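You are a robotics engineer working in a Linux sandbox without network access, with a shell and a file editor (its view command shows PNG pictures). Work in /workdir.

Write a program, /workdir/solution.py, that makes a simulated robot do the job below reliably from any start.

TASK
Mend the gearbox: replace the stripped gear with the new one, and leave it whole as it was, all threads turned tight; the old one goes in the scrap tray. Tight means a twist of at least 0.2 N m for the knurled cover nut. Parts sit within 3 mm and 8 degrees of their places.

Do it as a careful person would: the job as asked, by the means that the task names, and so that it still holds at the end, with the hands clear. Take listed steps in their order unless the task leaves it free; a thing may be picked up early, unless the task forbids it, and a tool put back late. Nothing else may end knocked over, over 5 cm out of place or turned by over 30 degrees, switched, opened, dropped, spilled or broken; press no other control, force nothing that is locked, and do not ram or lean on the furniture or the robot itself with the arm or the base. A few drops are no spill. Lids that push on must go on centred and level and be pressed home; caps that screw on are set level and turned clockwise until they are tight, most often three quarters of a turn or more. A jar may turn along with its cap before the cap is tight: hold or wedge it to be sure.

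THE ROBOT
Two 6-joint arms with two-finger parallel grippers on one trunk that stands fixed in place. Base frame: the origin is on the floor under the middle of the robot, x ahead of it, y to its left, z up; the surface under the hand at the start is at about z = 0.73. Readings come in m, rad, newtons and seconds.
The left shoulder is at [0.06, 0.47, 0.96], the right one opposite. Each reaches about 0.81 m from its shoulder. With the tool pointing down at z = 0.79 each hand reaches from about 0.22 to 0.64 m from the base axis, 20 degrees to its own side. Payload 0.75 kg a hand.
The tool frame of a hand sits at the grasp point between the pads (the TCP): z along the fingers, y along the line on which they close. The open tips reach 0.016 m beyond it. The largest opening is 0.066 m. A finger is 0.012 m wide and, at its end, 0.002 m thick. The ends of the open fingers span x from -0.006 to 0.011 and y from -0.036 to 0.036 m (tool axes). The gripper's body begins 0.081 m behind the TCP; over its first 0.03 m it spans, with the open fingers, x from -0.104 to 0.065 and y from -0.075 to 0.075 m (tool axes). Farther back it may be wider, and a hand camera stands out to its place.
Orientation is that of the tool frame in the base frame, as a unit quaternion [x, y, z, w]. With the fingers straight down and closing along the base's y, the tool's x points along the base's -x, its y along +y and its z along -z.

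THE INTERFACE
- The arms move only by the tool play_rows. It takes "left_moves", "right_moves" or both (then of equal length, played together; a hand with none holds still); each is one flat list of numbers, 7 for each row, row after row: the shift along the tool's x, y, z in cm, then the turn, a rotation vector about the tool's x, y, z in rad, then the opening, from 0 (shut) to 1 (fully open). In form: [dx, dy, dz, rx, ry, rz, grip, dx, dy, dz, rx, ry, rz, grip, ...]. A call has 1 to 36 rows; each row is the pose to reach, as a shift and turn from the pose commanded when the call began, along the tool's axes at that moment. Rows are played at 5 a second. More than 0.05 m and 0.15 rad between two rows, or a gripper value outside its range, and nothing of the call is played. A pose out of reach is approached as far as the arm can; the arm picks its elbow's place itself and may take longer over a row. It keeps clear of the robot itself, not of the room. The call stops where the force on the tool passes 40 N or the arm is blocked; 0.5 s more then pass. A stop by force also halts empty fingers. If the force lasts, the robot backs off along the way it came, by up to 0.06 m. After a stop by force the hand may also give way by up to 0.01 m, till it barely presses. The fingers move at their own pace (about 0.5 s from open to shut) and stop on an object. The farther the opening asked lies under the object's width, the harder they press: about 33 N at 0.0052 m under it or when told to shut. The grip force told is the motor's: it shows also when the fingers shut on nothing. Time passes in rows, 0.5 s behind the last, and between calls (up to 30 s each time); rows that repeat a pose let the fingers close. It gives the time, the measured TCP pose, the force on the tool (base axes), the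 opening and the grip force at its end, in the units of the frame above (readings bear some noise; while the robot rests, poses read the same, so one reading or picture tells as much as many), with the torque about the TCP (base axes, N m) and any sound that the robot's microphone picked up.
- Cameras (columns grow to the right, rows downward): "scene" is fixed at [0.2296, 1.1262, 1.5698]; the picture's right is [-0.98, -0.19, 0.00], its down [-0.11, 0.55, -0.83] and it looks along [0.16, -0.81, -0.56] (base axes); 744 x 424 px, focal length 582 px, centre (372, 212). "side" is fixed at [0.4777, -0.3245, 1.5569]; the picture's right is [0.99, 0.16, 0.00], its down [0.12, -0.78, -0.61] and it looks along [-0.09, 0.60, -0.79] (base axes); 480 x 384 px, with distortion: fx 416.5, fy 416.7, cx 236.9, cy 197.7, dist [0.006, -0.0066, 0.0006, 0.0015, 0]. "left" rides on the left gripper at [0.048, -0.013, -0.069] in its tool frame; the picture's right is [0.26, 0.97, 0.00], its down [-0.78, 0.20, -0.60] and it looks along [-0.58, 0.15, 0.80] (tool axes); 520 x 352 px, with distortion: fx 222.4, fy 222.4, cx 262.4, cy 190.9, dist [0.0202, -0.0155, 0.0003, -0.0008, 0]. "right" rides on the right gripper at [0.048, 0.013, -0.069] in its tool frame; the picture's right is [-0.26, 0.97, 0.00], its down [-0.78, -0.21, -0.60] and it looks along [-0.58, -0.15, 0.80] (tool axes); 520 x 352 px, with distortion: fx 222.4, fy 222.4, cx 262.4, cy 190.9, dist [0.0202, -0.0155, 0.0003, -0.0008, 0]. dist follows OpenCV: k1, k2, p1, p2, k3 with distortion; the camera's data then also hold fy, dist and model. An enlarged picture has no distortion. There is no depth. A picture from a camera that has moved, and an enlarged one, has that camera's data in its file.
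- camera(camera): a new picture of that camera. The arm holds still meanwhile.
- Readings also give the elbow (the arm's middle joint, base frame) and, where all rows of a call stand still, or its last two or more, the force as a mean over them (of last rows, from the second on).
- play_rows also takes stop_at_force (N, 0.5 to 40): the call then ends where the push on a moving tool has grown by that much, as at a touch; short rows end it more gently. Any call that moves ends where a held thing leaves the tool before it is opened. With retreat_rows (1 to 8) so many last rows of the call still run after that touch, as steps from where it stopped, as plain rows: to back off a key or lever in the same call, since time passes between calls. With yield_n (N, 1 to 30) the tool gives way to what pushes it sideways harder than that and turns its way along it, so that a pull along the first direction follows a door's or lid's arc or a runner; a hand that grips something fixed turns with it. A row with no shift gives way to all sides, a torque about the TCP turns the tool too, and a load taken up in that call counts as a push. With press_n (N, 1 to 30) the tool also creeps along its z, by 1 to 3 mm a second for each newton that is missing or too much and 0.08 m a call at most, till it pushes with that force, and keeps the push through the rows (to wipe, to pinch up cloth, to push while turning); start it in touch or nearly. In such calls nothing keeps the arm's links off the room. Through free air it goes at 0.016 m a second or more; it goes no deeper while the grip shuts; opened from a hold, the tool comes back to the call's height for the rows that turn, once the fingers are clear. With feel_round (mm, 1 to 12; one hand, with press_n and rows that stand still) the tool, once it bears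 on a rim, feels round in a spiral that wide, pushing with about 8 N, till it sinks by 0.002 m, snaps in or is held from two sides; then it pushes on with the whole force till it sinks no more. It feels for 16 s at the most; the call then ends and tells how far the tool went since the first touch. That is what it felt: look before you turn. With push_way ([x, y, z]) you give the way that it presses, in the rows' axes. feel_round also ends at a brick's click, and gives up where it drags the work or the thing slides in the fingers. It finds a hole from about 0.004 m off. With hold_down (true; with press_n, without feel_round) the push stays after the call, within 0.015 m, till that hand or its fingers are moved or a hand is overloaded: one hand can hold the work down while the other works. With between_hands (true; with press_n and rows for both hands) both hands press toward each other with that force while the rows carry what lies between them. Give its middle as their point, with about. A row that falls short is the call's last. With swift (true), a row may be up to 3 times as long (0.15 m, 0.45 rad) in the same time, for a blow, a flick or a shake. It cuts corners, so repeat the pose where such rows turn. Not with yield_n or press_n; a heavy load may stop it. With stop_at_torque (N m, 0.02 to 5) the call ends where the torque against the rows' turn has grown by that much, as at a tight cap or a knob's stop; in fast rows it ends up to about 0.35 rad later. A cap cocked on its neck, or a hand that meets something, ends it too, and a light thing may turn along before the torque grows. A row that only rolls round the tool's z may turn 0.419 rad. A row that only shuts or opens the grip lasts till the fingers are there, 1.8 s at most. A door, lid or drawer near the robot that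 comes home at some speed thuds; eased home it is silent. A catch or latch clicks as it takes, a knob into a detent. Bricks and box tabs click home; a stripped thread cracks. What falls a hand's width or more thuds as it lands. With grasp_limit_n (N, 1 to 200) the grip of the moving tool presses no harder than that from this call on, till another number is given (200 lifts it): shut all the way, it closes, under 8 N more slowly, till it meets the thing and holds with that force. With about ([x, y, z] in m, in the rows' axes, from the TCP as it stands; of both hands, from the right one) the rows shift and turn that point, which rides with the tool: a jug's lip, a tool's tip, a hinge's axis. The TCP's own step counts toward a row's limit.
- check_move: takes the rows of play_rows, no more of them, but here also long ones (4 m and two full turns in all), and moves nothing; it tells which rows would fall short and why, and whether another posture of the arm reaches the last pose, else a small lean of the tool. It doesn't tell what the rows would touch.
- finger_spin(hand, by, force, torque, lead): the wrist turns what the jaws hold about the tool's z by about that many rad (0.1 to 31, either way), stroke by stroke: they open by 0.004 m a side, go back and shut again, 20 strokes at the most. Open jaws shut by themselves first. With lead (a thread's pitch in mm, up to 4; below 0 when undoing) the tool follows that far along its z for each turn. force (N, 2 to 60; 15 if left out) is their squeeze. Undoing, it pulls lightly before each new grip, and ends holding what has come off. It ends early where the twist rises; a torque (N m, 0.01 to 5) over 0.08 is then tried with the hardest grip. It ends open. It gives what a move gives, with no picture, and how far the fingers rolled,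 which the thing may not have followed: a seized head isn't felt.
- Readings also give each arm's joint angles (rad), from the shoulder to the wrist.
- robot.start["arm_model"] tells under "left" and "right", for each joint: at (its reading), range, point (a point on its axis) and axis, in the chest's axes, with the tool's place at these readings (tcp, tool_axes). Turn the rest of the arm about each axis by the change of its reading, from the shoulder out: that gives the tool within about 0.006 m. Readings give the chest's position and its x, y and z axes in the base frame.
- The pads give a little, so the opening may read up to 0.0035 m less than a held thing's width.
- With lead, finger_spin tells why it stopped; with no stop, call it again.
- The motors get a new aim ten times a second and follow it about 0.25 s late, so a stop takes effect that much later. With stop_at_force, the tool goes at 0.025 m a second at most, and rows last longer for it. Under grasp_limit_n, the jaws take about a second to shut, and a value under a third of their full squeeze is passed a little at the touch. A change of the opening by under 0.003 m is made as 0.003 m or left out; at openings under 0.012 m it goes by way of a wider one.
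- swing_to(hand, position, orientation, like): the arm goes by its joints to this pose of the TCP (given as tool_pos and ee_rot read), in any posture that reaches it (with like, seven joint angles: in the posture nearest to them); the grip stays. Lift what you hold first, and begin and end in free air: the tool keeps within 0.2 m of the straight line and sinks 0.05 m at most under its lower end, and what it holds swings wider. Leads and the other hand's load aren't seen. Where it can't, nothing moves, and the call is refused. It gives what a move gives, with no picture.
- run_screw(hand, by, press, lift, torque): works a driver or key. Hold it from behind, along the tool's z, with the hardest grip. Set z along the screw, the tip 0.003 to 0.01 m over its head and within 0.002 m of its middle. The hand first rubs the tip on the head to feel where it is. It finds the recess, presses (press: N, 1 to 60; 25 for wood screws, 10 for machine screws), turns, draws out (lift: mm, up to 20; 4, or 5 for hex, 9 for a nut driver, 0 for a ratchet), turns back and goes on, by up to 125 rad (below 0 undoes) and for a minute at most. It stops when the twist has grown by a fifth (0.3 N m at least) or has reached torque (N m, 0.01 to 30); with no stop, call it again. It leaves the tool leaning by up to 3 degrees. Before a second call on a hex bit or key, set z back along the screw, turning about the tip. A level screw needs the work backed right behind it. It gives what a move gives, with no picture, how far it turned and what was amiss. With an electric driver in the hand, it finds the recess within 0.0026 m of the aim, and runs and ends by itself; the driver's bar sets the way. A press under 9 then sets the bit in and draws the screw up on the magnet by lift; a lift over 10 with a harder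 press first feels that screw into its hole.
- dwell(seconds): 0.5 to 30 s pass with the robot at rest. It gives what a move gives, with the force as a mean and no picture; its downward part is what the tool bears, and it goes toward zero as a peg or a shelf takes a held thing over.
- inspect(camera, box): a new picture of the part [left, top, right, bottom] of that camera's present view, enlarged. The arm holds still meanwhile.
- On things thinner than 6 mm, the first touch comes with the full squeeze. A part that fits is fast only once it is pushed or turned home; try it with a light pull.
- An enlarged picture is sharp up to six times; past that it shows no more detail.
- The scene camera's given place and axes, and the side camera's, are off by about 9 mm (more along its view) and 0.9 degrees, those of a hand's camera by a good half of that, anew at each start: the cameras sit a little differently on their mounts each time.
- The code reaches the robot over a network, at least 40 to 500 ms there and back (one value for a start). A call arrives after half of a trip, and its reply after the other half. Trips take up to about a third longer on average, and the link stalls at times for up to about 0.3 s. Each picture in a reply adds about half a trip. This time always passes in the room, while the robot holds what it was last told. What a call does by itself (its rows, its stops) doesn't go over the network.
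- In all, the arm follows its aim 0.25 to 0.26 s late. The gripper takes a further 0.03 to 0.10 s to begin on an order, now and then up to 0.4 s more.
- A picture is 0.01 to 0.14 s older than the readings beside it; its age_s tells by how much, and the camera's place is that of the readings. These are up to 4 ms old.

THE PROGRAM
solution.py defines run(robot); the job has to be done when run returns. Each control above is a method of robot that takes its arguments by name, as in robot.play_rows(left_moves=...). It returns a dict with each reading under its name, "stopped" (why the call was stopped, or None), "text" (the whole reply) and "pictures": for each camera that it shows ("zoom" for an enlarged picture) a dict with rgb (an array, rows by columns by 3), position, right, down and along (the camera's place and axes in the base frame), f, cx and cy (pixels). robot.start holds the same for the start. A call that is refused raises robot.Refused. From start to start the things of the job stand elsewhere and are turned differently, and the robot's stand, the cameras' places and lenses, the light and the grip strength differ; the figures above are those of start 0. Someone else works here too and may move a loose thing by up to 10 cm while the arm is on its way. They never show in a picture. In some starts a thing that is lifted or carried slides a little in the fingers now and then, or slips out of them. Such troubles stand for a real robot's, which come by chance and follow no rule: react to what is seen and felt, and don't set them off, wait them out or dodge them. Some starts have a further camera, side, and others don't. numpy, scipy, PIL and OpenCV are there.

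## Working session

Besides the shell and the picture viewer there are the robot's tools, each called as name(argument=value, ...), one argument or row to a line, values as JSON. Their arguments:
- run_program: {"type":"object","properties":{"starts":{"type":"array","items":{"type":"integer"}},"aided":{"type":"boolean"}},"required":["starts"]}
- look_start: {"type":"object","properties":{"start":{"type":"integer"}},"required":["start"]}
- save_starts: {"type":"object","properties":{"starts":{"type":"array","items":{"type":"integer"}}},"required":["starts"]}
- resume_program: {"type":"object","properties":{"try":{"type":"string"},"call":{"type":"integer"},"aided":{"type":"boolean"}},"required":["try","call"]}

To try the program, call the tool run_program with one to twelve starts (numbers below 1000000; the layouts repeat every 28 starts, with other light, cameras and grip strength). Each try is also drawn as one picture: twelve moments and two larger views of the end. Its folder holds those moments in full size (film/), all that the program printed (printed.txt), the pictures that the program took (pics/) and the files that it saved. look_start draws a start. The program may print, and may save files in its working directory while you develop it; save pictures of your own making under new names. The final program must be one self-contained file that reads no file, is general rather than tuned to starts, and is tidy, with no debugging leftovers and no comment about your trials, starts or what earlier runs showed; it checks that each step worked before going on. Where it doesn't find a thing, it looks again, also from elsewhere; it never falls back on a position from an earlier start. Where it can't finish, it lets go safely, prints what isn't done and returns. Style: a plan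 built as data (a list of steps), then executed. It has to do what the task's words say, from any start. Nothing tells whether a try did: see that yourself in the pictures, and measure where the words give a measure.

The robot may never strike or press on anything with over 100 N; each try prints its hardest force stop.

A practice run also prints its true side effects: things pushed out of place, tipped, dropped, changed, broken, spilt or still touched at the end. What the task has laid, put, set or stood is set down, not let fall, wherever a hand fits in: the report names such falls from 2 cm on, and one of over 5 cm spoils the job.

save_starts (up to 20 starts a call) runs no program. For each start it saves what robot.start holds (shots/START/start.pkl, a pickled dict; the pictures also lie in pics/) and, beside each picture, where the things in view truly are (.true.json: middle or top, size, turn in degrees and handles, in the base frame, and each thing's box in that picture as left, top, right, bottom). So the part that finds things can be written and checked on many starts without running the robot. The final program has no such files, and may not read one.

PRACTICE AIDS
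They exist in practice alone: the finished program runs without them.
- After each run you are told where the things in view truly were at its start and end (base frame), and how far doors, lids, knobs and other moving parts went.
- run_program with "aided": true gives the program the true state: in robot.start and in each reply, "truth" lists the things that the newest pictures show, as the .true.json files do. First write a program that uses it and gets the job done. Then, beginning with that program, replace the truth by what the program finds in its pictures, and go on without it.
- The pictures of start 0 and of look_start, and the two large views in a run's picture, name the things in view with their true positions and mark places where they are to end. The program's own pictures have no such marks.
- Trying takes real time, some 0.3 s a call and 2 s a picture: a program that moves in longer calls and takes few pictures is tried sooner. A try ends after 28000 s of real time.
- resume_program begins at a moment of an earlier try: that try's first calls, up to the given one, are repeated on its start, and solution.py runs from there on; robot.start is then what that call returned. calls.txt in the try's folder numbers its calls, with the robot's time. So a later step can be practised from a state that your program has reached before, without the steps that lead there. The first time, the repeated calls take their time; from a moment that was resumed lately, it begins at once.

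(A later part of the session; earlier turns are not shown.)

View /workdir/v/a.png

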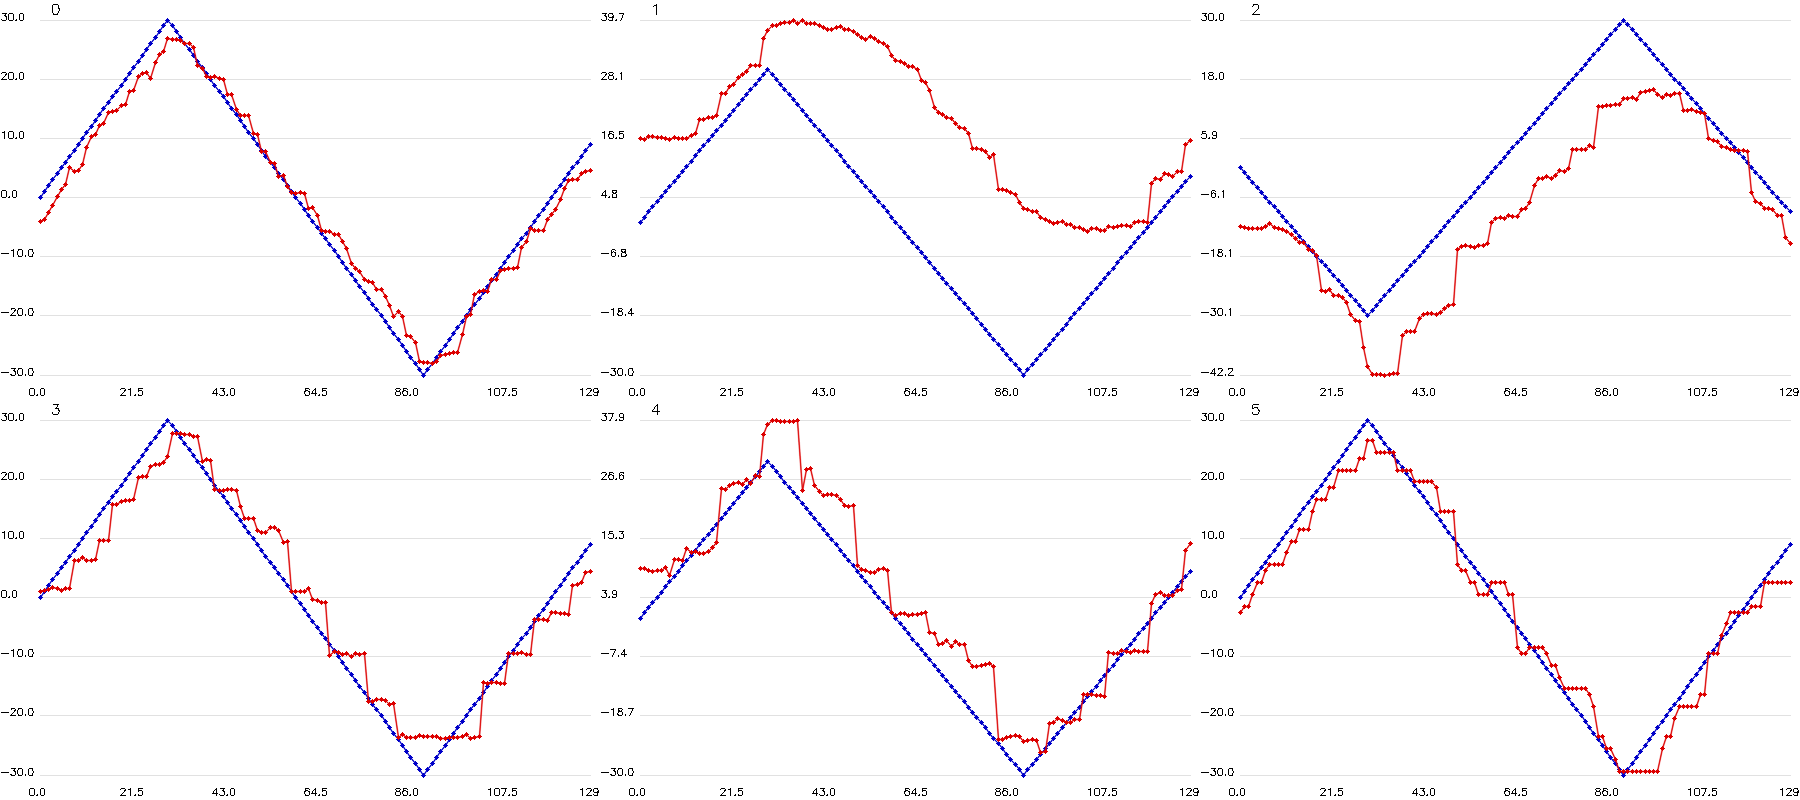

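```bash
cd /workdir; ls dev; cat dev/vis.py
```

```text
an3.pkl
an3.py
an4.py
arm.py
base.py
calib.py
e2.py
e3.py
e4.py
e5.py
fingerpar.pkl
fingtri.py
fingtri2.py
fitfinger.py
fitgear.py
fitgear2.py
fithouse.py
models.py
plot.py
show.py
vis.py
import numpy as np, cv2
from scipy.spatial.transform import Rotation as Rot
MM=1e-3
def rv(w): return cv2.Rodrigues(np.array(w,float))[0]
def lg(R): return Rot.from_matrix(R).as_rotvec()
def pose(R=None,p=(0,0,0)):
    T=np.eye(4); T[:3,3]=p
    if R is not None: T[:3,:3]=R
    return T
def inv(T): return pose(T[:3,:3].T,-T[:3,:3].T@T[:3,3])
def xf(T,P): return np.asarray(P)@T[:3,:3].T+T[:3,3]
def flat(x,y,z,yaw): return pose(rv([0,0,yaw]),(x,y,z))

def circle(r,c=(0,0),n=None):
    n=n or int(np.clip(r*8,16,64))
    a=np.arange(n)*2*np.pi/n
    return np.c_[c[0]+r*np.cos(a),c[1]+r*np.sin(a)]
def rect(a,b,c=(0,0),r=0):
    if r==0: return np.array([[a,-b],[a,b],[-a,b],[-a,-b]],float)+c
    out=[]
    for k,(sx,sy) in enumerate(((1,1),(-1,1),(-1,-1),(1,-1))):
        t=np.linspace(0,np.pi/2,5)+k*np.pi/2
        out.append(np.c_[sx*(a-r)+r*np.cos(t),sy*(b-r)+r*np.sin(t)])
    return np.vstack(out)+c
def teeth(n,profile,phase=0):
    r=np.array([p[0] for p in profile]); a=np.array([p[1] for p in profile])/r
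    r=np.r_[r,r[::-1]]; a=np.r_[-a,a[::-1]]
    A=(a[None]+phase+np.arange(n)[:,None]*2*np.pi/n).ravel(); r=np.tile(r,n)
    return np.c_[r*np.cos(A),r*np.sin(A)]

class Shape:
    def __init__(s):
        s.P=np.zeros((0,3)); s.T=np.zeros((0,3)); s.N=np.zeros((0,3)); s.W=np.zeros(0); s.G=np.zeros(0,int)
        s.solids=[]; s.posts=[]; s.counts=[]; s.g=0
    def line(s,a,b,normal=(0,0,0),step=1.5,weight=1.,n=None):
        a,b=np.array(a,float),np.array(b,float); L=np.linalg.norm(b-a)
        if s.fixed is not None: n=s.fixed[len(s.counts)]
        n=n or max(1,int(round(L/step))); s.counts.append(n)
        t=(np.arange(n)+.5)/n
        s._P.append((a+t[:,None]*(b-a))*MM); s._T.append(np.tile((b-a)/L,(n,1))); s._N.append(np.tile(normal,(n,1))); s._W.append(np.full(n,weight*min(1,L/n/1.0))); s._G.append(np.full(n,s.g))
    def begin(s,fixed=None):
        s._P,s._T,s._N,s._W,s._G=[],[],[],[],[]; s.fixed=fixed; return s
    def end(s):
        s.P,s.T,s.N=(np.vstack(x).astype(float) for x in (s._P,s._T,s._N)); s.W=np.concatenate(s._W); s.G=np.concatenate(s._G); return s
    def rim(s,poly,z,facing=False,**kw):
        s.g+=1
        for a,b in zip(poly,np.roll(poly,-1,0)):
            d=(b-a)/np.linalg.norm(b-a)
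            s.line([*a,z],[*b,z],(d[1],-d[0],0) if facing else (0,0,0),**kw)
    def solid(s,poly,z0,z1):
        lo=poly.min(0)-1; size=np.ceil((poly.max(0)+1-lo)*5).astype(int)
        m=np.zeros(size[::-1],np.uint8); cv2.fillPoly(m,[np.round((poly-lo)*5*16).astype(np.int32)],1,shift=4)
        s.solids.append((cv2.erode(m,np.ones((5,5),np.uint8))>0,lo*MM,z0*MM,z1*MM))
    def prism(s,poly,z0,z1,foot=True,corners=False,**kw):
        s.rim(poly,z1,**kw)
        if foot: s.rim(poly,z0,facing=True,**kw)
        if corners:
            for a in poly: s.g+=1; s.line([*a,z0+1],[*a,z1-1],**kw)
        s.solid(poly,z0,z1)
    def post(s,c,r,z0,z1,**kw):
        s.g+=1
        for z in np.linspace(z0+.7,z1-.7,6): s.posts.append((c[0]*MM,c[1]*MM,z*MM,r*MM))
    def samples(s,eye):
        P,T,N,W=s.P,s.T,s.N,s.W
        if s.posts:
            q=np.array(s.posts); d=eye[:2]-q[:,:2]; L=np.maximum(np.linalg.norm(d,axis=1),q[:,3]*1.001)
            a=np.arctan2(d[:,1],d[:,0]); b=np.arccos(q[:,3]/L)
            E=np.vstack([np.c_[q[:,0]+q[:,3]*np.cos(a+k*b),q[:,1]+q[:,3]*np.sin(a+k*b),q[:,2]] for k in(-1,1)])
            P=np.vstack([P,E]); T=np.vstack([T,np.tile([0,0,1.],(len(E),1))]); N=np.vstack([N,0*E]); W=np.r_[W,np.ones(len(E))]
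        return P,T,N,W
    def hides(s,P,eye):
        hid=np.zeros(len(P),bool); D=eye-P
        dz=np.where(np.abs(D[:,2])<1e-6,1e-6,D[:,2])
        for m,lo,z0,z1 in s.solids:
            ta,tb=(z0+2e-4-P[:,2])/dz,(z1-2e-4-P[:,2])/dz
            t0,t1=np.maximum(np.minimum(ta,tb),0.002),np.minimum(np.maximum(ta,tb),1)
            k=np.nonzero((t1>t0)&~hid)[0]
            if not len(k): continue
            t=t0[k,None]+(t1-t0)[k,None]*np.linspace(0,1,9)
            ij=np.round((P[k,None,:2]+t[...,None]*D[k,None,:2]-lo)*5000).astype(int)
            hid[k]=m[np.clip(ij[...,1],0,m.shape[0]-1),np.clip(ij[...,0],0,m.shape[1]-1)].any(1)
        return hid

class View:
    def __init__(s,pic):
        s.rgb=pic['rgb']; s.f=pic['f']; s.c=np.array([pic['cx'],pic['cy']])-0.5
        R=np.c_[pic['right'],pic['down'],pic['along']]
        s.T=pose(Rot.from_matrix(R).as_matrix(),pic['position'])
        s.h,s.w=s.rgb.shape[:2]
        x=s.rgb.astype(np.float32)
        s.img=cv2.GaussianBlur(np.sqrt(x+12)*20,(0,0),0.8)
        s.blocked=np.zeros((s.h,s.w),bool); s._field=None
    def project(s,P): return s.c+s.f*P[...,:2]/np.maximum(P[...,2:],1e-3)
    def field(s):
        if s._field is None:
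            im=cv2.GaussianBlur(s.img,(0,0),0.8)
            gx,gy=cv2.Sobel(im,cv2.CV_32F,1,0)/8,cv2.Sobel(im,cv2.CV_32F,0,1)/8
            a,b=(gx*gx-gy*gy).mean(2),(2*gx*gy).mean(2)
            m=np.sqrt(np.hypot(a,b)); th=np.arctan2(b,a)/2
            X,Y=np.meshgrid(np.arange(s.w,dtype=np.float32),np.arange(s.h,dtype=np.float32))
            near=[cv2.remap(m,X+k*np.cos(th),Y+k*np.sin(th),cv2.INTER_LINEAR,borderMode=cv2.BORDER_REPLICATE) for k in(-1,1)]
            s.noise=max(0.25,float(np.median(m)))
            w=((m>=near[0])&(m>=near[1]))*np.clip((m/s.noise-1.5)/4,0,1)
            s._field=np.dstack([w*np.cos(2*th),w*np.sin(2*th)]).astype(np.float32)
        return s._field

def visible(view,shape,T,others=(),margin=3):
    eye=inv(T)[:3,3]
    P,D,N,W=shape.samples(eye)
    C=xf(T,P); uv=view.project(C)
    ray=eye-P; ray/=np.linalg.norm(ray,axis=1)[:,None]
    ok=(C[:,2]>0.02)&(uv>margin).all(1)&(uv<(view.w-1-margin,view.h-1-margin)).all(1)
    ok&=~N.any(1)|((N*ray).sum(1)>0.08)
    ok&=np.abs((D*ray).sum(1))<0.985
    k=np.nonzero(ok)[0]
    k=k[~view.blocked[uv[k,1].astype(int),uv[k,0].astype(int)]]
    k=k[~shape.hides(P[k],eye)]
    for o,To in others:
        k=k[~o.hides(xf(inv(To),C[k]),inv(To)[:3,3])]
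    return k,P[k],D[k],W[k]
def normals(view,C,D):
    t=D[:,:2]*C[:,2:]-C[:,:2]*D[:,2:]
    t/=np.linalg.norm(t,axis=1)[:,None]+1e-12
    return np.c_[-t[:,1],t[:,0]]
def seek(view,uv,n,reach):
    view.field()
    d=np.arange(-reach-1.5,reach+1.6,0.5,dtype=np.float32); t=np.c_[n[:,1],-n[:,0]]
    g=[]
    for k in(-1,0,1):
        q=((uv+k*t)[:,None]+d[None,:,None]*n[:,None]).astype(np.float32)
        g.append(cv2.remap(view.img,q[...,0],q[...,1],cv2.INTER_LINEAR,borderMode=cv2.BORDER_REPLICATE))
    m=sum(g)/3; across=np.sqrt(((m[:,2:]-m[:,:-2])**2).mean(2)); along=np.sqrt((((g[2]-g[0])[:,1:-1]/2)**2).mean(2))
    d=d[1:-1]
    a,b,c=across[:,:-2],across[:,1:-1],across[:,2:]
    peak=(b>=a)&(b>c)&(along[:,1:-1]<0.7*b)
    off=d[1:-1]+0.25*(a-c)/np.minimum(a-2*b+c,-1e-6)
    strength=peak*np.clip((b/view.noise-1.5)/5,0,1)
    merit=strength*np.sqrt(b/(b.max(1,keepdims=True)+1e-6))*np.exp(-0.5*(off/(0.6*reach))**2*peak)
    j=merit.argmax(1); i=np.arange(len(j))
    return np.where(peak[i,j],off[i,j],0),strength[i,j]
def draw(view,items,sc=2):
    im=cv2.resize(view.rgb[:,:,::-1],None,fx=sc,fy=sc,interpolation=cv2.INTER_CUBIC)
    for k,(shape,T,oth) in enumerate(items):
        _,P,D,W=visible(view,shape,T,oth)
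        for u in (view.project(xf(T,P))+.5)*sc-.5:
            cv2.circle(im,tuple(np.round(u*16).astype(int)),14,[(0,255,0),(0,255,255),(255,0,255),(255,255,0),(0,128,255)][k%5],-1,cv2.LINE_AA,4)
    return im
def shifts(view,uv,n,W,reach,blur):
    F=cv2.GaussianBlur(view.field(),(0,0),blur)*blur*2.5
    F=cv2.copyMakeBorder(F,reach,reach,reach,reach,cv2.BORDER_CONSTANT)
    ij=np.round(uv).astype(int); lo=ij.min(0); hi=ij.max(0)+1
    K=np.zeros((hi[1]-lo[1],hi[0]-lo[0],2),np.float32)
    np.add.at(K,(ij[:,1]-lo[1],ij[:,0]-lo[0]),np.c_[n[:,0]**2-n[:,1]**2,2*n[:,0]*n[:,1]]*W[:,None])
    return cv2.matchTemplate(F[lo[1]:hi[1]+2*reach,lo[0]:hi[0]+2*reach],K,cv2.TM_CCORR)/W.sum()
def refine(view,shape,T,others=(),reaches=(8,6,4,3,2,2),sig=(0.01,0.1)):
    T0=T.copy(); mid=shape.P.mean(0); rel=[(o,inv(T)@To) for o,To in others]
    for reach in reaches:
        _,P,D,W=visible(view,shape,T,[(o,T@r) for o,r in rel])
        if len(P)<10: return T,0
        C=xf(T,P); uv=view.project(C); n=normals(view,C,D@T[:3,:3].T)
        off,st=seek(view,uv,n,reach)
        G=np.c_[n,-(n*C[:,:2]).sum(1)/C[:,2]]*view.f/C[:,2:]
        c=xf(T,mid); J=np.c_[G,np.cross(C-c,G)]
        e=np.r_[xf(T0,mid)-c,lg(T0[:3,:3]@T[:3,:3].T)]; Pi=np.diag(np.repeat(sig,3)**-2.)
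        x=np.zeros(6)
        for it in range(6):
            w=W*st/(1+((off-J@x)/max(0.5,reach/(2+it)))**2)
            x=np.linalg.solve(J.T@(w[:,None]*J)+Pi,J.T@(w*off)+Pi@e)
        R=rv(x[3:]); T=pose(R,c-R@c+x[:3])@T
    return T,float((W*st*np.exp(-0.5*(off-J@x)**2)).sum()/W.sum())
def locate(view,shape,Ts,reach,others=(),top=4,blur=2.5,**kw):
    c=[]
    for T in Ts:
        _,P,D,W=visible(view,shape,T,[(o,T@r) for o,r in others])
        if len(P)<10: continue
        C=xf(T,P); uv=view.project(C); S=shifts(view,uv,normals(view,C,D@T[:3,:3].T),W,reach,blur)
        j,i=np.unravel_index(S.argmax(),S.shape)
        m=uv.mean(0); a=np.r_[m-view.c,view.f]; b=a+[i-reach,j-reach,0]
        ax=np.cross(a,b)/np.linalg.norm(a)/np.linalg.norm(b)
        c.append((S.max(),pose(rv(ax))@T))
    c.sort(key=lambda x:-x[0])
    return max((refine(view,shape,T,[(o,T@r) for o,r in others],**kw) for _,T in c[:top]),key=lambda x:x[1])
```

```bash
cd /workdir; cat dev/models.py; cat dev/arm.py; cat dev/e5.py; cat dev/base.py; cat dev/show.py; cat mont.py
```

```text
from vis import *
def fingers(gap):
    s=Shape().begin()
    for k in(-1,1):
        Y=lambda x,y,z:np.array([x,k*(gap/MM/2+y),z])
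        A,B,A2,C=Y(8.1,0.06,16.45),Y(-1.7,-0.06,16.1),Y(8.1,1.63,16.45),Y(1.9,1.85,-1.4)
        ext=lambda a,b,t:a+(b-a)*t
        s.line(A,B,step=.5); s.line(A,A2,step=.5)
        s.line(B,ext(B,Y(-13.2,3.15,-15.85),1.4),step=1); s.line(A2,ext(A2,Y(14.6,16.02,-15.85),1.2),step=1)
        s.line(A,Y(14.3,3.55,-15.85),step=1,weight=.3)
        s.line(C,ext(C,Y(-3.25,3.29,-15.85),2),step=1,weight=.5); s.line(C,ext(C,Y(4.65,3.39,-15.85),1.5),step=1,weight=.5)
    return s.end()
HULLS=[[(8.1,0,16.5),(-1.7,0,16.1),(8.1,1.6,16.5),(-1.7,1.6,16.1),(19,6,-40),(19,27,-40),(-25,6.5,-50),(-25,30,-50)],
       [(19,5.5,-40),(19,30,-40),(25,7,-46),(25,33,-46),(29,7,-52),(29,35,-52),(29,7.5,-59),(29,37,-59),(22,8,-62),(22,37,-62),(-20,7,-52),(-20,33,-52)]]
def block(view,Tt,gap,margin=7):
    m=np.zeros((view.h,view.w),np.uint8)
    for k in(-1,1):
        for h in HULLS:
            P=(np.array(h)*MM+[0,gap/2,0])*[1,k,1]
            cv2.fillConvexPoly(m,cv2.convexHull(np.clip(view.project(xf(Tt,P)),-3e3,3e3).astype(np.int32)),1)
    view.blocked=cv2.dilate(m,np.ones((margin,margin),np.uint8))>0
def house0():
    s=Shape().begin()
    s.prism(rect(76,35),33,36,foot=False)
    for i in(-1,1):
        s.prism(rect(4.4,20,(i*69.6,0)),36,64,corners=True)
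        s.rim(circle(3.6,(i*36.1,0),20),72)
    s.rim(circle(7,(-36.1,0),24),63); s.post((-36.1,0),7,48,63)
    s.rim(rect(74.1,19,r=5),72); s.rim(rect(74.1,19,r=5),64,facing=True)
    s.prism(circle(12.7,n=48),75,87,foot=False); s.rim(circle(3.3,n=20),87)
    s.solid(circle(24,(36,0)),46,54); s.solid(circle(24),37,45)
    return s.end()
JOINTS = [0, 1, 3, 4, 5, 6]
def down(yaw, lean=(0, 0, 0)):
    return rv(lean) @ rv([0, 0, yaw]) @ np.diag([-1., 1, -1])
def between(A, B, t):
    return pose(A[:3, :3] @ rv(t * lg(A[:3, :3].T @ B[:3, :3])), A[:3, 3] + t * (B[:3, 3] - A[:3, 3]))
def apart(A, B):
    return np.linalg.norm(A[:3, 3] - B[:3, 3]), np.linalg.norm(lg(A[:3, :3].T @ B[:3, :3]))

class Arm:
    def __init__(self, robot, side):
        self.robot, self.side = robot, side
        model, chest = robot.start['arm_model'][side], np.array(robot.start['chest position'])
        self.zero = np.array(model['at'])[JOINTS]
        self.limits = np.array(model['range'])[JOINTS]
        self.points = np.array(model['point'])[JOINTS] + chest
        axes = np.array(model['axis'])[JOINTS]
        self.axes = axes / np.linalg.norm(axes, axis=1)[:, None]
        self.rest = pose(Rot.from_matrix(np.array(model['tool_axes']).T).as_matrix(), model['tcp'] + chest)
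        self.sag = np.array([0, -9, 3, 0, 0, 0]) * 1e-3
        self.play = np.array([1.5, 12, 6, 3, 3, 3]) * 1e-3
        self.doubt = np.tile(np.diag([5e-3, 2e-3]) ** 2, (6, 1, 1))
        self.grip = 1.0
        self.note(robot.start)
        self.aim = self.fk(self.q + self.sag)[0]

    def fk(self, q):
        T, axes, points = np.eye(4), [], []
        for axis, point, turn in zip(self.axes, self.points, q - self.zero):
            axes.append(T[:3, :3] @ axis)
            points.append(xf(T, point))
            R = rv(axis * turn)
            T = T @ pose(R, point - R @ point)
        T = T @ self.rest
        return T, np.c_[np.cross(axes, T[:3, 3] - points), axes].T

    def ik(self, goal, q):
        q = np.array(q)
        for _ in range(30):
            T, J = self.fk(q)
            e = np.r_[goal[:3, 3] - T[:3, 3], lg(goal[:3, :3] @ T[:3, :3].T)]
            if np.abs(e).max() < 1e-6:
                return q
            step = np.linalg.solve(J.T @ J + 1e-7 * np.eye(6), J.T @ e)
            q += step * min(1, 0.3 / np.abs(step).max())

    def note(self, reply):
        self.reply = reply
        q = np.array(reply[self.side + '_joint angles'])[JOINTS]
        T, J = self.fk(q)
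        self.q = q + np.linalg.pinv(J[:3]) @ (reply[self.side + '_tool_pos'] - T[:3, 3])
        self.read = self.fk(self.q)[0]
        self.gap = reply[self.side + '_grip_width']

    def send(self, aims, grips=None, **options):
        rows = []
        for T, grip in zip(aims, grips or [self.grip] * len(aims)):
            D = inv(self.aim) @ T
            rows += [*(100 * D[:3, 3]), *lg(D[:3, :3]), grip]
        reply = self.robot.play_rows(**{self.side + '_moves': [float(x) for x in rows]}, **options)
        self.aim, self.grip = aims[-1], rows[-1]
        self.note(reply)
        return reply

    def learn(self, lag, way, travel):
        for j in range(6):
            self.doubt[j] += np.diag([1e-3 + 0.03 * min(travel, 0.2), 3e-4 + 0.005 * min(travel, 0.2)]) ** 2
            if way[j]:
                h = np.array([1, way[j]])
                gain = self.doubt[j] @ h / (h @ self.doubt[j] @ h + 1e-3 ** 2)
                miss = lag[j] - self.sag[j] - way[j] * self.play[j]
                self.sag[j] += gain[0] * miss
                self.play[j] = max(0, self.play[j] + gain[1] * miss)
                self.doubt[j] -= np.outer(gain, h @ self.doubt[j])

    def glide(self, goal, speed=0.02, hold=2, relax=True, **options):
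        far, turn = apart(self.read, goal)
        n = int(max(2, np.ceil(1.5 * far / speed), np.ceil(1.5 * turn / 0.12)))
        qs, way, aims = [self.q], np.zeros(6), []
        for t in np.arange(1, n + 1) / n:
            qs.append(self.ik(between(self.read, goal, t * t * (3 - 2 * t)), qs[-1]))
        stuck = self.q
        for k, q in enumerate(qs[1:]):
            go = np.abs(q - stuck) > 3e-4
            way = np.where(go, np.sign(q - stuck), way)
            stuck = np.where(go, q, stuck)
            aims.append(q + self.sag + way * self.play)
            if k == 0:
                aims.insert(0, self.q + self.sag + 0.8 * way * self.play)
        last, start = aims[-1], self.q
        aims += [last] * hold + [qs[-1] + self.sag] * relax
        reply = self.send([self.fk(q)[0] for q in aims], **options)
        self.learn(last - self.q, way, np.abs(self.q - start).max())
        return reply
import pickle
def run(robot):
    L=Arm(robot,'left'); Rr=Arm(robot,'right')
    Rr.glide(pose(down(0),[0.3,-0.3,1.0]),0.03)
    L.glide(pose(down(0),[0.42,0.15,0.9]),0.03)
    q0=L.q+L.sag; out=[]
    sg=np.array([1,1,-1,1,1,1.])
    seq=list(range(0,30))+list(range(30,-30,-1))+list(range(-30,10))
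    for a in seq:
        q=q0+sg*a*1e-3; L.send([L.fk(q)[0]]); out.append((q,L.q,np.array(L.reply['left_joint angles'])[JOINTS],L.reply['t'],L.reply['left_tool_pos']))
    out2=[]
    for rep in range(4):
        for a in (25,-25):
            qa=L.ik(L.aim,L.q); qb=q0+sg*a*1e-3
            L.send([L.fk(qa+(qb-qa)*t)[0] for t in np.linspace(0,1,2 if rep<2 else 20)[1:]])
            r=[L.q-qb]
            for k in range(3): L.note(robot.dwell(seconds=0.5)); r.append(L.q-qb)
            out2.append(r)
    pickle.dump((out,out2),open('log.pkl','wb'))
import numpy as np, cv2, pickle, time
from scipy.spatial.transform import Rotation as Rot
np.set_printoptions(precision=4,suppress=True,linewidth=200)
def rv(w): return Rot.from_rotvec(w).as_matrix()
def lg(R): return Rot.from_matrix(R).as_rotvec()
def down(yaw,pitch=0):
    return rv([0,0,yaw])@rv([0,-pitch,0])@np.diag([-1.,1,-1])
J6=[0,1,3,4,5,6]
class Kin:
    def __init__(s,start,side):
        m=start['arm_model'][side]; c=np.array(start['chest position'])
        s.q0=np.array(m['at'])[J6]; s.pt=np.array(m['point'])[J6]+c; s.ax=np.array(m['axis'])[J6]
        s.ax/=np.linalg.norm(s.ax,axis=1)[:,None]
        s.p0=np.array(m['tcp'])+c; s.R0=Rot.from_matrix(np.array(m['tool_axes']).T).as_matrix()
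    def fk(s,q):
        R=np.eye(3); t=np.zeros(3); A=[];P=[]
        for i in range(6):
            A.append(R@s.ax[i]); P.append(R@s.pt[i]+t)
            Ri=rv(s.ax[i]*(q[i]-s.q0[i])); t=t+R@(s.pt[i]-Ri@s.pt[i]); R=R@Ri
        p=R@s.p0+t
        J=np.array([np.r_[np.cross(a,p-x),a] for a,x in zip(A,P)]).T
        return p,R@s.R0,J
    def ik(s,p,R,q):
        q=np.array(q,float)
        for _ in range(40):
            pp,RR,J=s.fk(q); e=np.r_[p-pp,lg(R@RR.T)]
            if np.abs(e).max()<1e-7: break
            d=np.linalg.solve(J.T@J+1e-6*np.eye(6),J.T@e); q+=d*min(1,0.3/np.abs(d).max())
        return q
LOG=[]
class Arm:
    def __init__(s,robot,side):
        s.r=robot; s.side=side; s.k=Kin(robot.start,side)
        s.p=np.array(robot.start[side+'_tool_pos']); s.R=Rot.from_quat(robot.start[side+'_ee_rot']).as_matrix(); s.g=1.
        s.o=robot.start
    @property
    def q(s): return np.array(s.o[s.side+'_joint angles'])[J6]
    def play(s,poses,**kw):
        rows=[]
        for p,R,g in poses: rows+=list(s.R.T@(p-s.p)*100)+list(lg(s.R.T@R))+[g]
        o=s.r.play_rows(**{s.side+'_moves':[float(x) for x in rows]},**kw)
        s.p,s.R,s.g=np.array(poses[-1][0]),poses[-1][1],poses[-1][2]; s.o=o
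        LOG.append(('move',s.side,poses,{k:v for k,v in o.items() if k not in('pictures',)}))
        if o['stopped']: print('STOP',o['stopped'])
        return o
    def go(s,p,R,step=0.03,hold=2,g=None,**kw):
        p=np.array(p,float); d=p-s.p; w=lg(s.R.T@R); g=s.g if g is None else g
        n=int(max(1,np.ceil(np.linalg.norm(d)/step),np.ceil(np.linalg.norm(w)/0.13)))
        return s.play([(s.p+d*k/n,s.R@rv(w*k/n),g) for k in list(range(1,n+1))+[n]*hold],**kw)
    def pic(s,tag,box=None):
        o=s.r.camera(camera=s.side) if box is None else s.r.inspect(camera=s.side,box=box)
        p=list(o['pictures'].values())[0]
        LOG.append(('pic',s.side,tag,p,{k:v for k,v in s.o.items() if k not in('pictures',)},o.get('truth')))
        return p
def proj(p,X):
    d=np.array(X)-p['position']; z=d@p['along']
    return p['cx']+p['f']*(d@p['right'])/z, p['cy']+p['f']*(d@p['down'])/z
def boxat(u,v,z):
    w,h=260/z,176/z
    u=min(max(u,w),520-w); v=min(max(v,h),352-h)
    return [int(round(u-w)),int(round(v-h)),int(round(u+w)),int(round(v+h))]
def save(robot):
    pickle.dump(dict(start={k:v for k,v in robot.start.items()},log=LOG),open('log.pkl','wb'))
import sys,pickle,cv2,numpy as np
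sys.path.insert(0,'/workdir')
from mont import montage
def pics(run,tag=None):
    d=pickle.load(open(f'/workdir/runs/{run}/log.pkl','rb'))
    return [e for e in d['log'] if e[0]=='pic' and (tag is None or e[2] in tag.split(','))]
if __name__=='__main__':
    P=pics(sys.argv[1],sys.argv[2]); cols=int(sys.argv[3]); sc=float(sys.argv[4])
    idx=[int(x) for x in sys.argv[5].split(',')] if len(sys.argv)>5 else range(len(P))
    montage([cv2.resize(P[i][3]['rgb'][:,:,::-1],None,fx=sc,fy=sc,interpolation=cv2.INTER_CUBIC) for i in idx],cols,'/workdir/v/a.png',[f'{i} {P[i][2]}' for i in idx])
import sys,cv2,numpy as np
def montage(ims,cols,out,labels=None):
    h=max(i.shape[0] for i in ims); w=max(i.shape[1] for i in ims)
    rows=(len(ims)+cols-1)//cols
    M=np.zeros((rows*h,cols*w,3),np.uint8)
    for k,i in enumerate(ims):
        if i.ndim==2: i=cv2.cvtColor(i,cv2.COLOR_GRAY2BGR)
        r,c=divmod(k,cols); M[r*h:r*h+i.shape[0],c*w:c*w+i.shape[1]]=i
        if labels: cv2.putText(M,str(labels[k]),(c*w+4,r*h+16),0,0.55,(0,255,255),1,cv2.LINE_AA)
    cv2.imwrite(out,M)
if __name__=='__main__':
    out=sys.argv[1]; cols=int(sys.argv[2]); sc=float(sys.argv[3]); fs=sys.argv[4:]
    montage([cv2.resize(cv2.imread(f),None,fx=sc,fy=sc,interpolation=cv2.INTER_AREA if sc<1 else cv2.INTER_CUBIC) for f in fs],cols,out,['/'.join(f.split('/')[-3:]).replace('/pics','') for f in fs])
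```

View /workdir/start0/pics/000_scene.png

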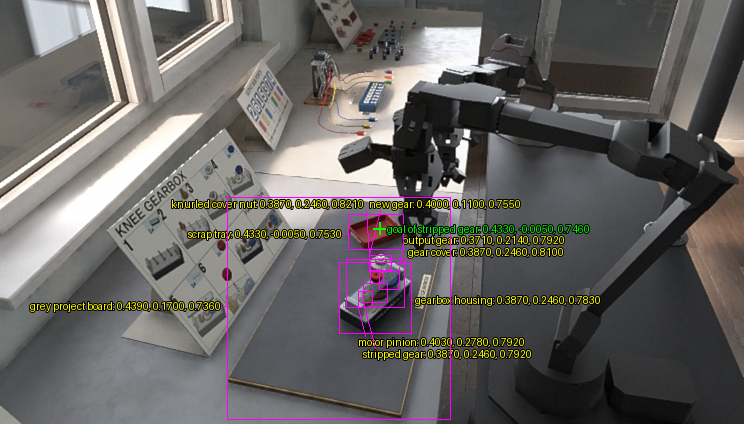

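```bash
cd /workdir; ls runs; cat dev/e3.py | head -60; python3 dev/show.py 005_start0 Hz,Nz 3 1.0 0,1,2,3,4,5; python3 - <<'E'
import pickle
s=pickle.load(open('shots/0/start.pkl','rb'))
print(s.keys())
import json
print(json.dumps(json.load(open('shots/0/pics/000_scene.true.json')))[:2500])
print(s['arm_model']['left'])
E
```

```text
003_start1
004_start0
005_start0
005_start22
005_start4
006_start0
006_start22
006_start6
006_start9
007_start0
007_start6
008_start6
def run(robot):
    s=robot.start
    T={t['name']:t for t in s['truth']}
    L=Arm(robot,'left'); Rr=Arm(robot,'right')
    Rr.go([0.3,-0.3,1.0],down(0))
    H=np.array(T['gearbox housing']['centre']); yaw=np.radians(T['gearbox housing']['yaw']+90)
    L.go([0.45,0.35,0.95],down(0,0.3))
    for g in (0.4,1):
        L.go(L.p,L.R,g=g,hold=4); L.pic('fingerz',boxat(262,190,2))
    c=np.array([H[0],H[1],0.875]); B=boxat(262,135,1.5)
    rng=np.random.default_rng(1)
    L.go(c+[0,0,.03],down(yaw)); L.pic('H',B)
    for dy in (0,0.5,1.0,1.5,1.0,0.5,0,-0.5,-1,-0.5,0):
        L.go(c,down(yaw+dy)); L.pic('roll',B)
    for d in ((1,0,0),(0,1,0),(0,0,1)):
        for a in (12,0,-12,0):
            L.go(c+np.array(d)*a*1e-3,down(yaw)); L.pic('lin',B)
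    for d in ((1,0,0),(0,1,0)):
        for a in (.12,0,-.12,0):
            L.go(c,rv(np.array(d)*a)@down(yaw)); L.pic('rot',B)
    q0=L.k.ik(c,down(yaw),L.q)
    for k in range(24):
        dq=rng.choice([-1,1],6)*0.022
        p,R,_=L.k.fk(q0+dq); L.go(p,R,hold=1)
        if k%2: L.pic('rnd',B)
    save(robot)
dict_keys(['stopped', 'text', 't', 'left_tool_pos', 'left_ee_rot', 'left_force', 'left_ft_torque', 'left_grip_width', 'left_grip_force', 'left_joint angles', 'left_elbow', 'right_tool_pos', 'right_ee_rot', 'right_force', 'right_ft_torque', 'right_grip_width', 'right_grip_force', 'right_joint angles', 'right_elbow', 'chest position', 'chest axes', 'pictures', 'arm_model'])
{"time_s": 0.0, "things": [{"name": "gearbox housing", "centre": [0.387, 0.246, 0.783], "size": [0.152, 0.07, 0.082], "yaw": -117.0, "tilt": 0, "foot_top_z": [0.742, 0.824], "box": [339, 262, 411, 333]}, {"name": "gear cover", "centre": [0.387, 0.246, 0.81], "size": [0.148, 0.038, 0.008], "yaw": -117.0, "tilt": 0, "foot_top_z": [0.806, 0.814], "box": [346, 259, 404, 307]}, {"name": "motor pinion", "centre": [0.403, 0.278, 0.792], "size": [0.027, 0.027, 0.026], "yaw": -117.0, "tilt": 0, "foot_top_z": [0.779, 0.805], "box": [358, 291, 372, 307]}, {"name": "new gear", "centre": [0.4, 0.11, 0.755], "size": [0.051, 0.051, 0.026], "yaw": -79.0, "tilt": 0, "foot_top_z": [0.742, 0.768], "box": [369, 255, 391, 271]}, {"name": "output gear", "centre": [0.371, 0.214, 0.792], "size": [0.051, 0.051, 0.026], "yaw": -117.0, "tilt": 0, "foot_top_z": [0.779, 0.805], "box": [379, 270, 399, 289]}, {"name": "knurled cover nut", "centre": [0.387, 0.246, 0.821], "size": [0.026, 0.026, 0.015], "yaw": -117.0, "tilt": 0, "foot_top_z": [0.814, 0.829], "box": [370, 270, 383, 283]}, {"name": "stripped gear", "centre": [0.387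, 0.246, 0.792], "size": [0.051, 0.051, 0.026], "yaw": -117.0, "tilt": 0, "foot_top_z": [0.779, 0.805], "box": [363, 283, 387, 302]}, {"name": "scrap", "top": [0.433, -0.005, 0.746], "size": [0.079, 0.104], "yaw": 132.0}, {"name": "scrap tray", "centre": [0.433, -0.005, 0.753], "size": [0.085, 0.11, 0.022], "yaw": 132.0, "tilt": 0, "foot_top_z": [0.742, 0.764], "box": [348, 214, 403, 249]}, {"name": "grey project board", "centre": [0.439, 0.17, 0.736], "size": [0.64, 0.32, 0.012], "yaw": -93.0, "tilt": 0, "foot_top_z": [0.73, 0.742], "box": [227, 197, 450, 419]}, {"name": "servo horn pack", "centre": [0.47, 0.62, 0.738], "size": [0.05, 0.036, 0.017], "yaw": -12.0, "tilt": 0, "foot_top_z": [0.73, 0.747]}]}
{'at': [0.21555, -0.39165, 0.0, 1.91201, -0.00105, 1.63415, 0.21398], 'range': [[-3.05433, 3.05433], [-1.81514, 1.22173], [0.0, 0.0], [0.03491, 3.10669], [-3.05433, 3.05433], [-1.8326, 2.19911], [-3.05433, 3.05433]], 'point': [[0.06, 0.47, -0.0481], [0.06, 0.47, 0.0], [0.06, 0.47, 0.0], [0.0019, 0.4827, 0.3], [0.197, 0.44, 0.3101], [0.2946, 0.4186, 0.3151], [0.2933, 0.419, 0.2104]], 'axis': [[0.0, 0.0, -1.0], [0.214, 0.9768, 0.0], [0.0, 0.0, 0.0], [0.214, 0.9768, 0.0], [-0.9756, 0.2137, -0.0503], [0.2139, 0.9769, 0.001], [0.0124, -0.0037, 0.9999]], 'slides': [False, False, False, False, False, False, False], 'tcp': [0.2922, 0.4194, 0.1154], 'tool_axes': [[-0.9999, 0.0008, 0.0116], [0.0009, 1.0, 0.0037], [-0.0116, 0.0037, -0.9999]]}
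```

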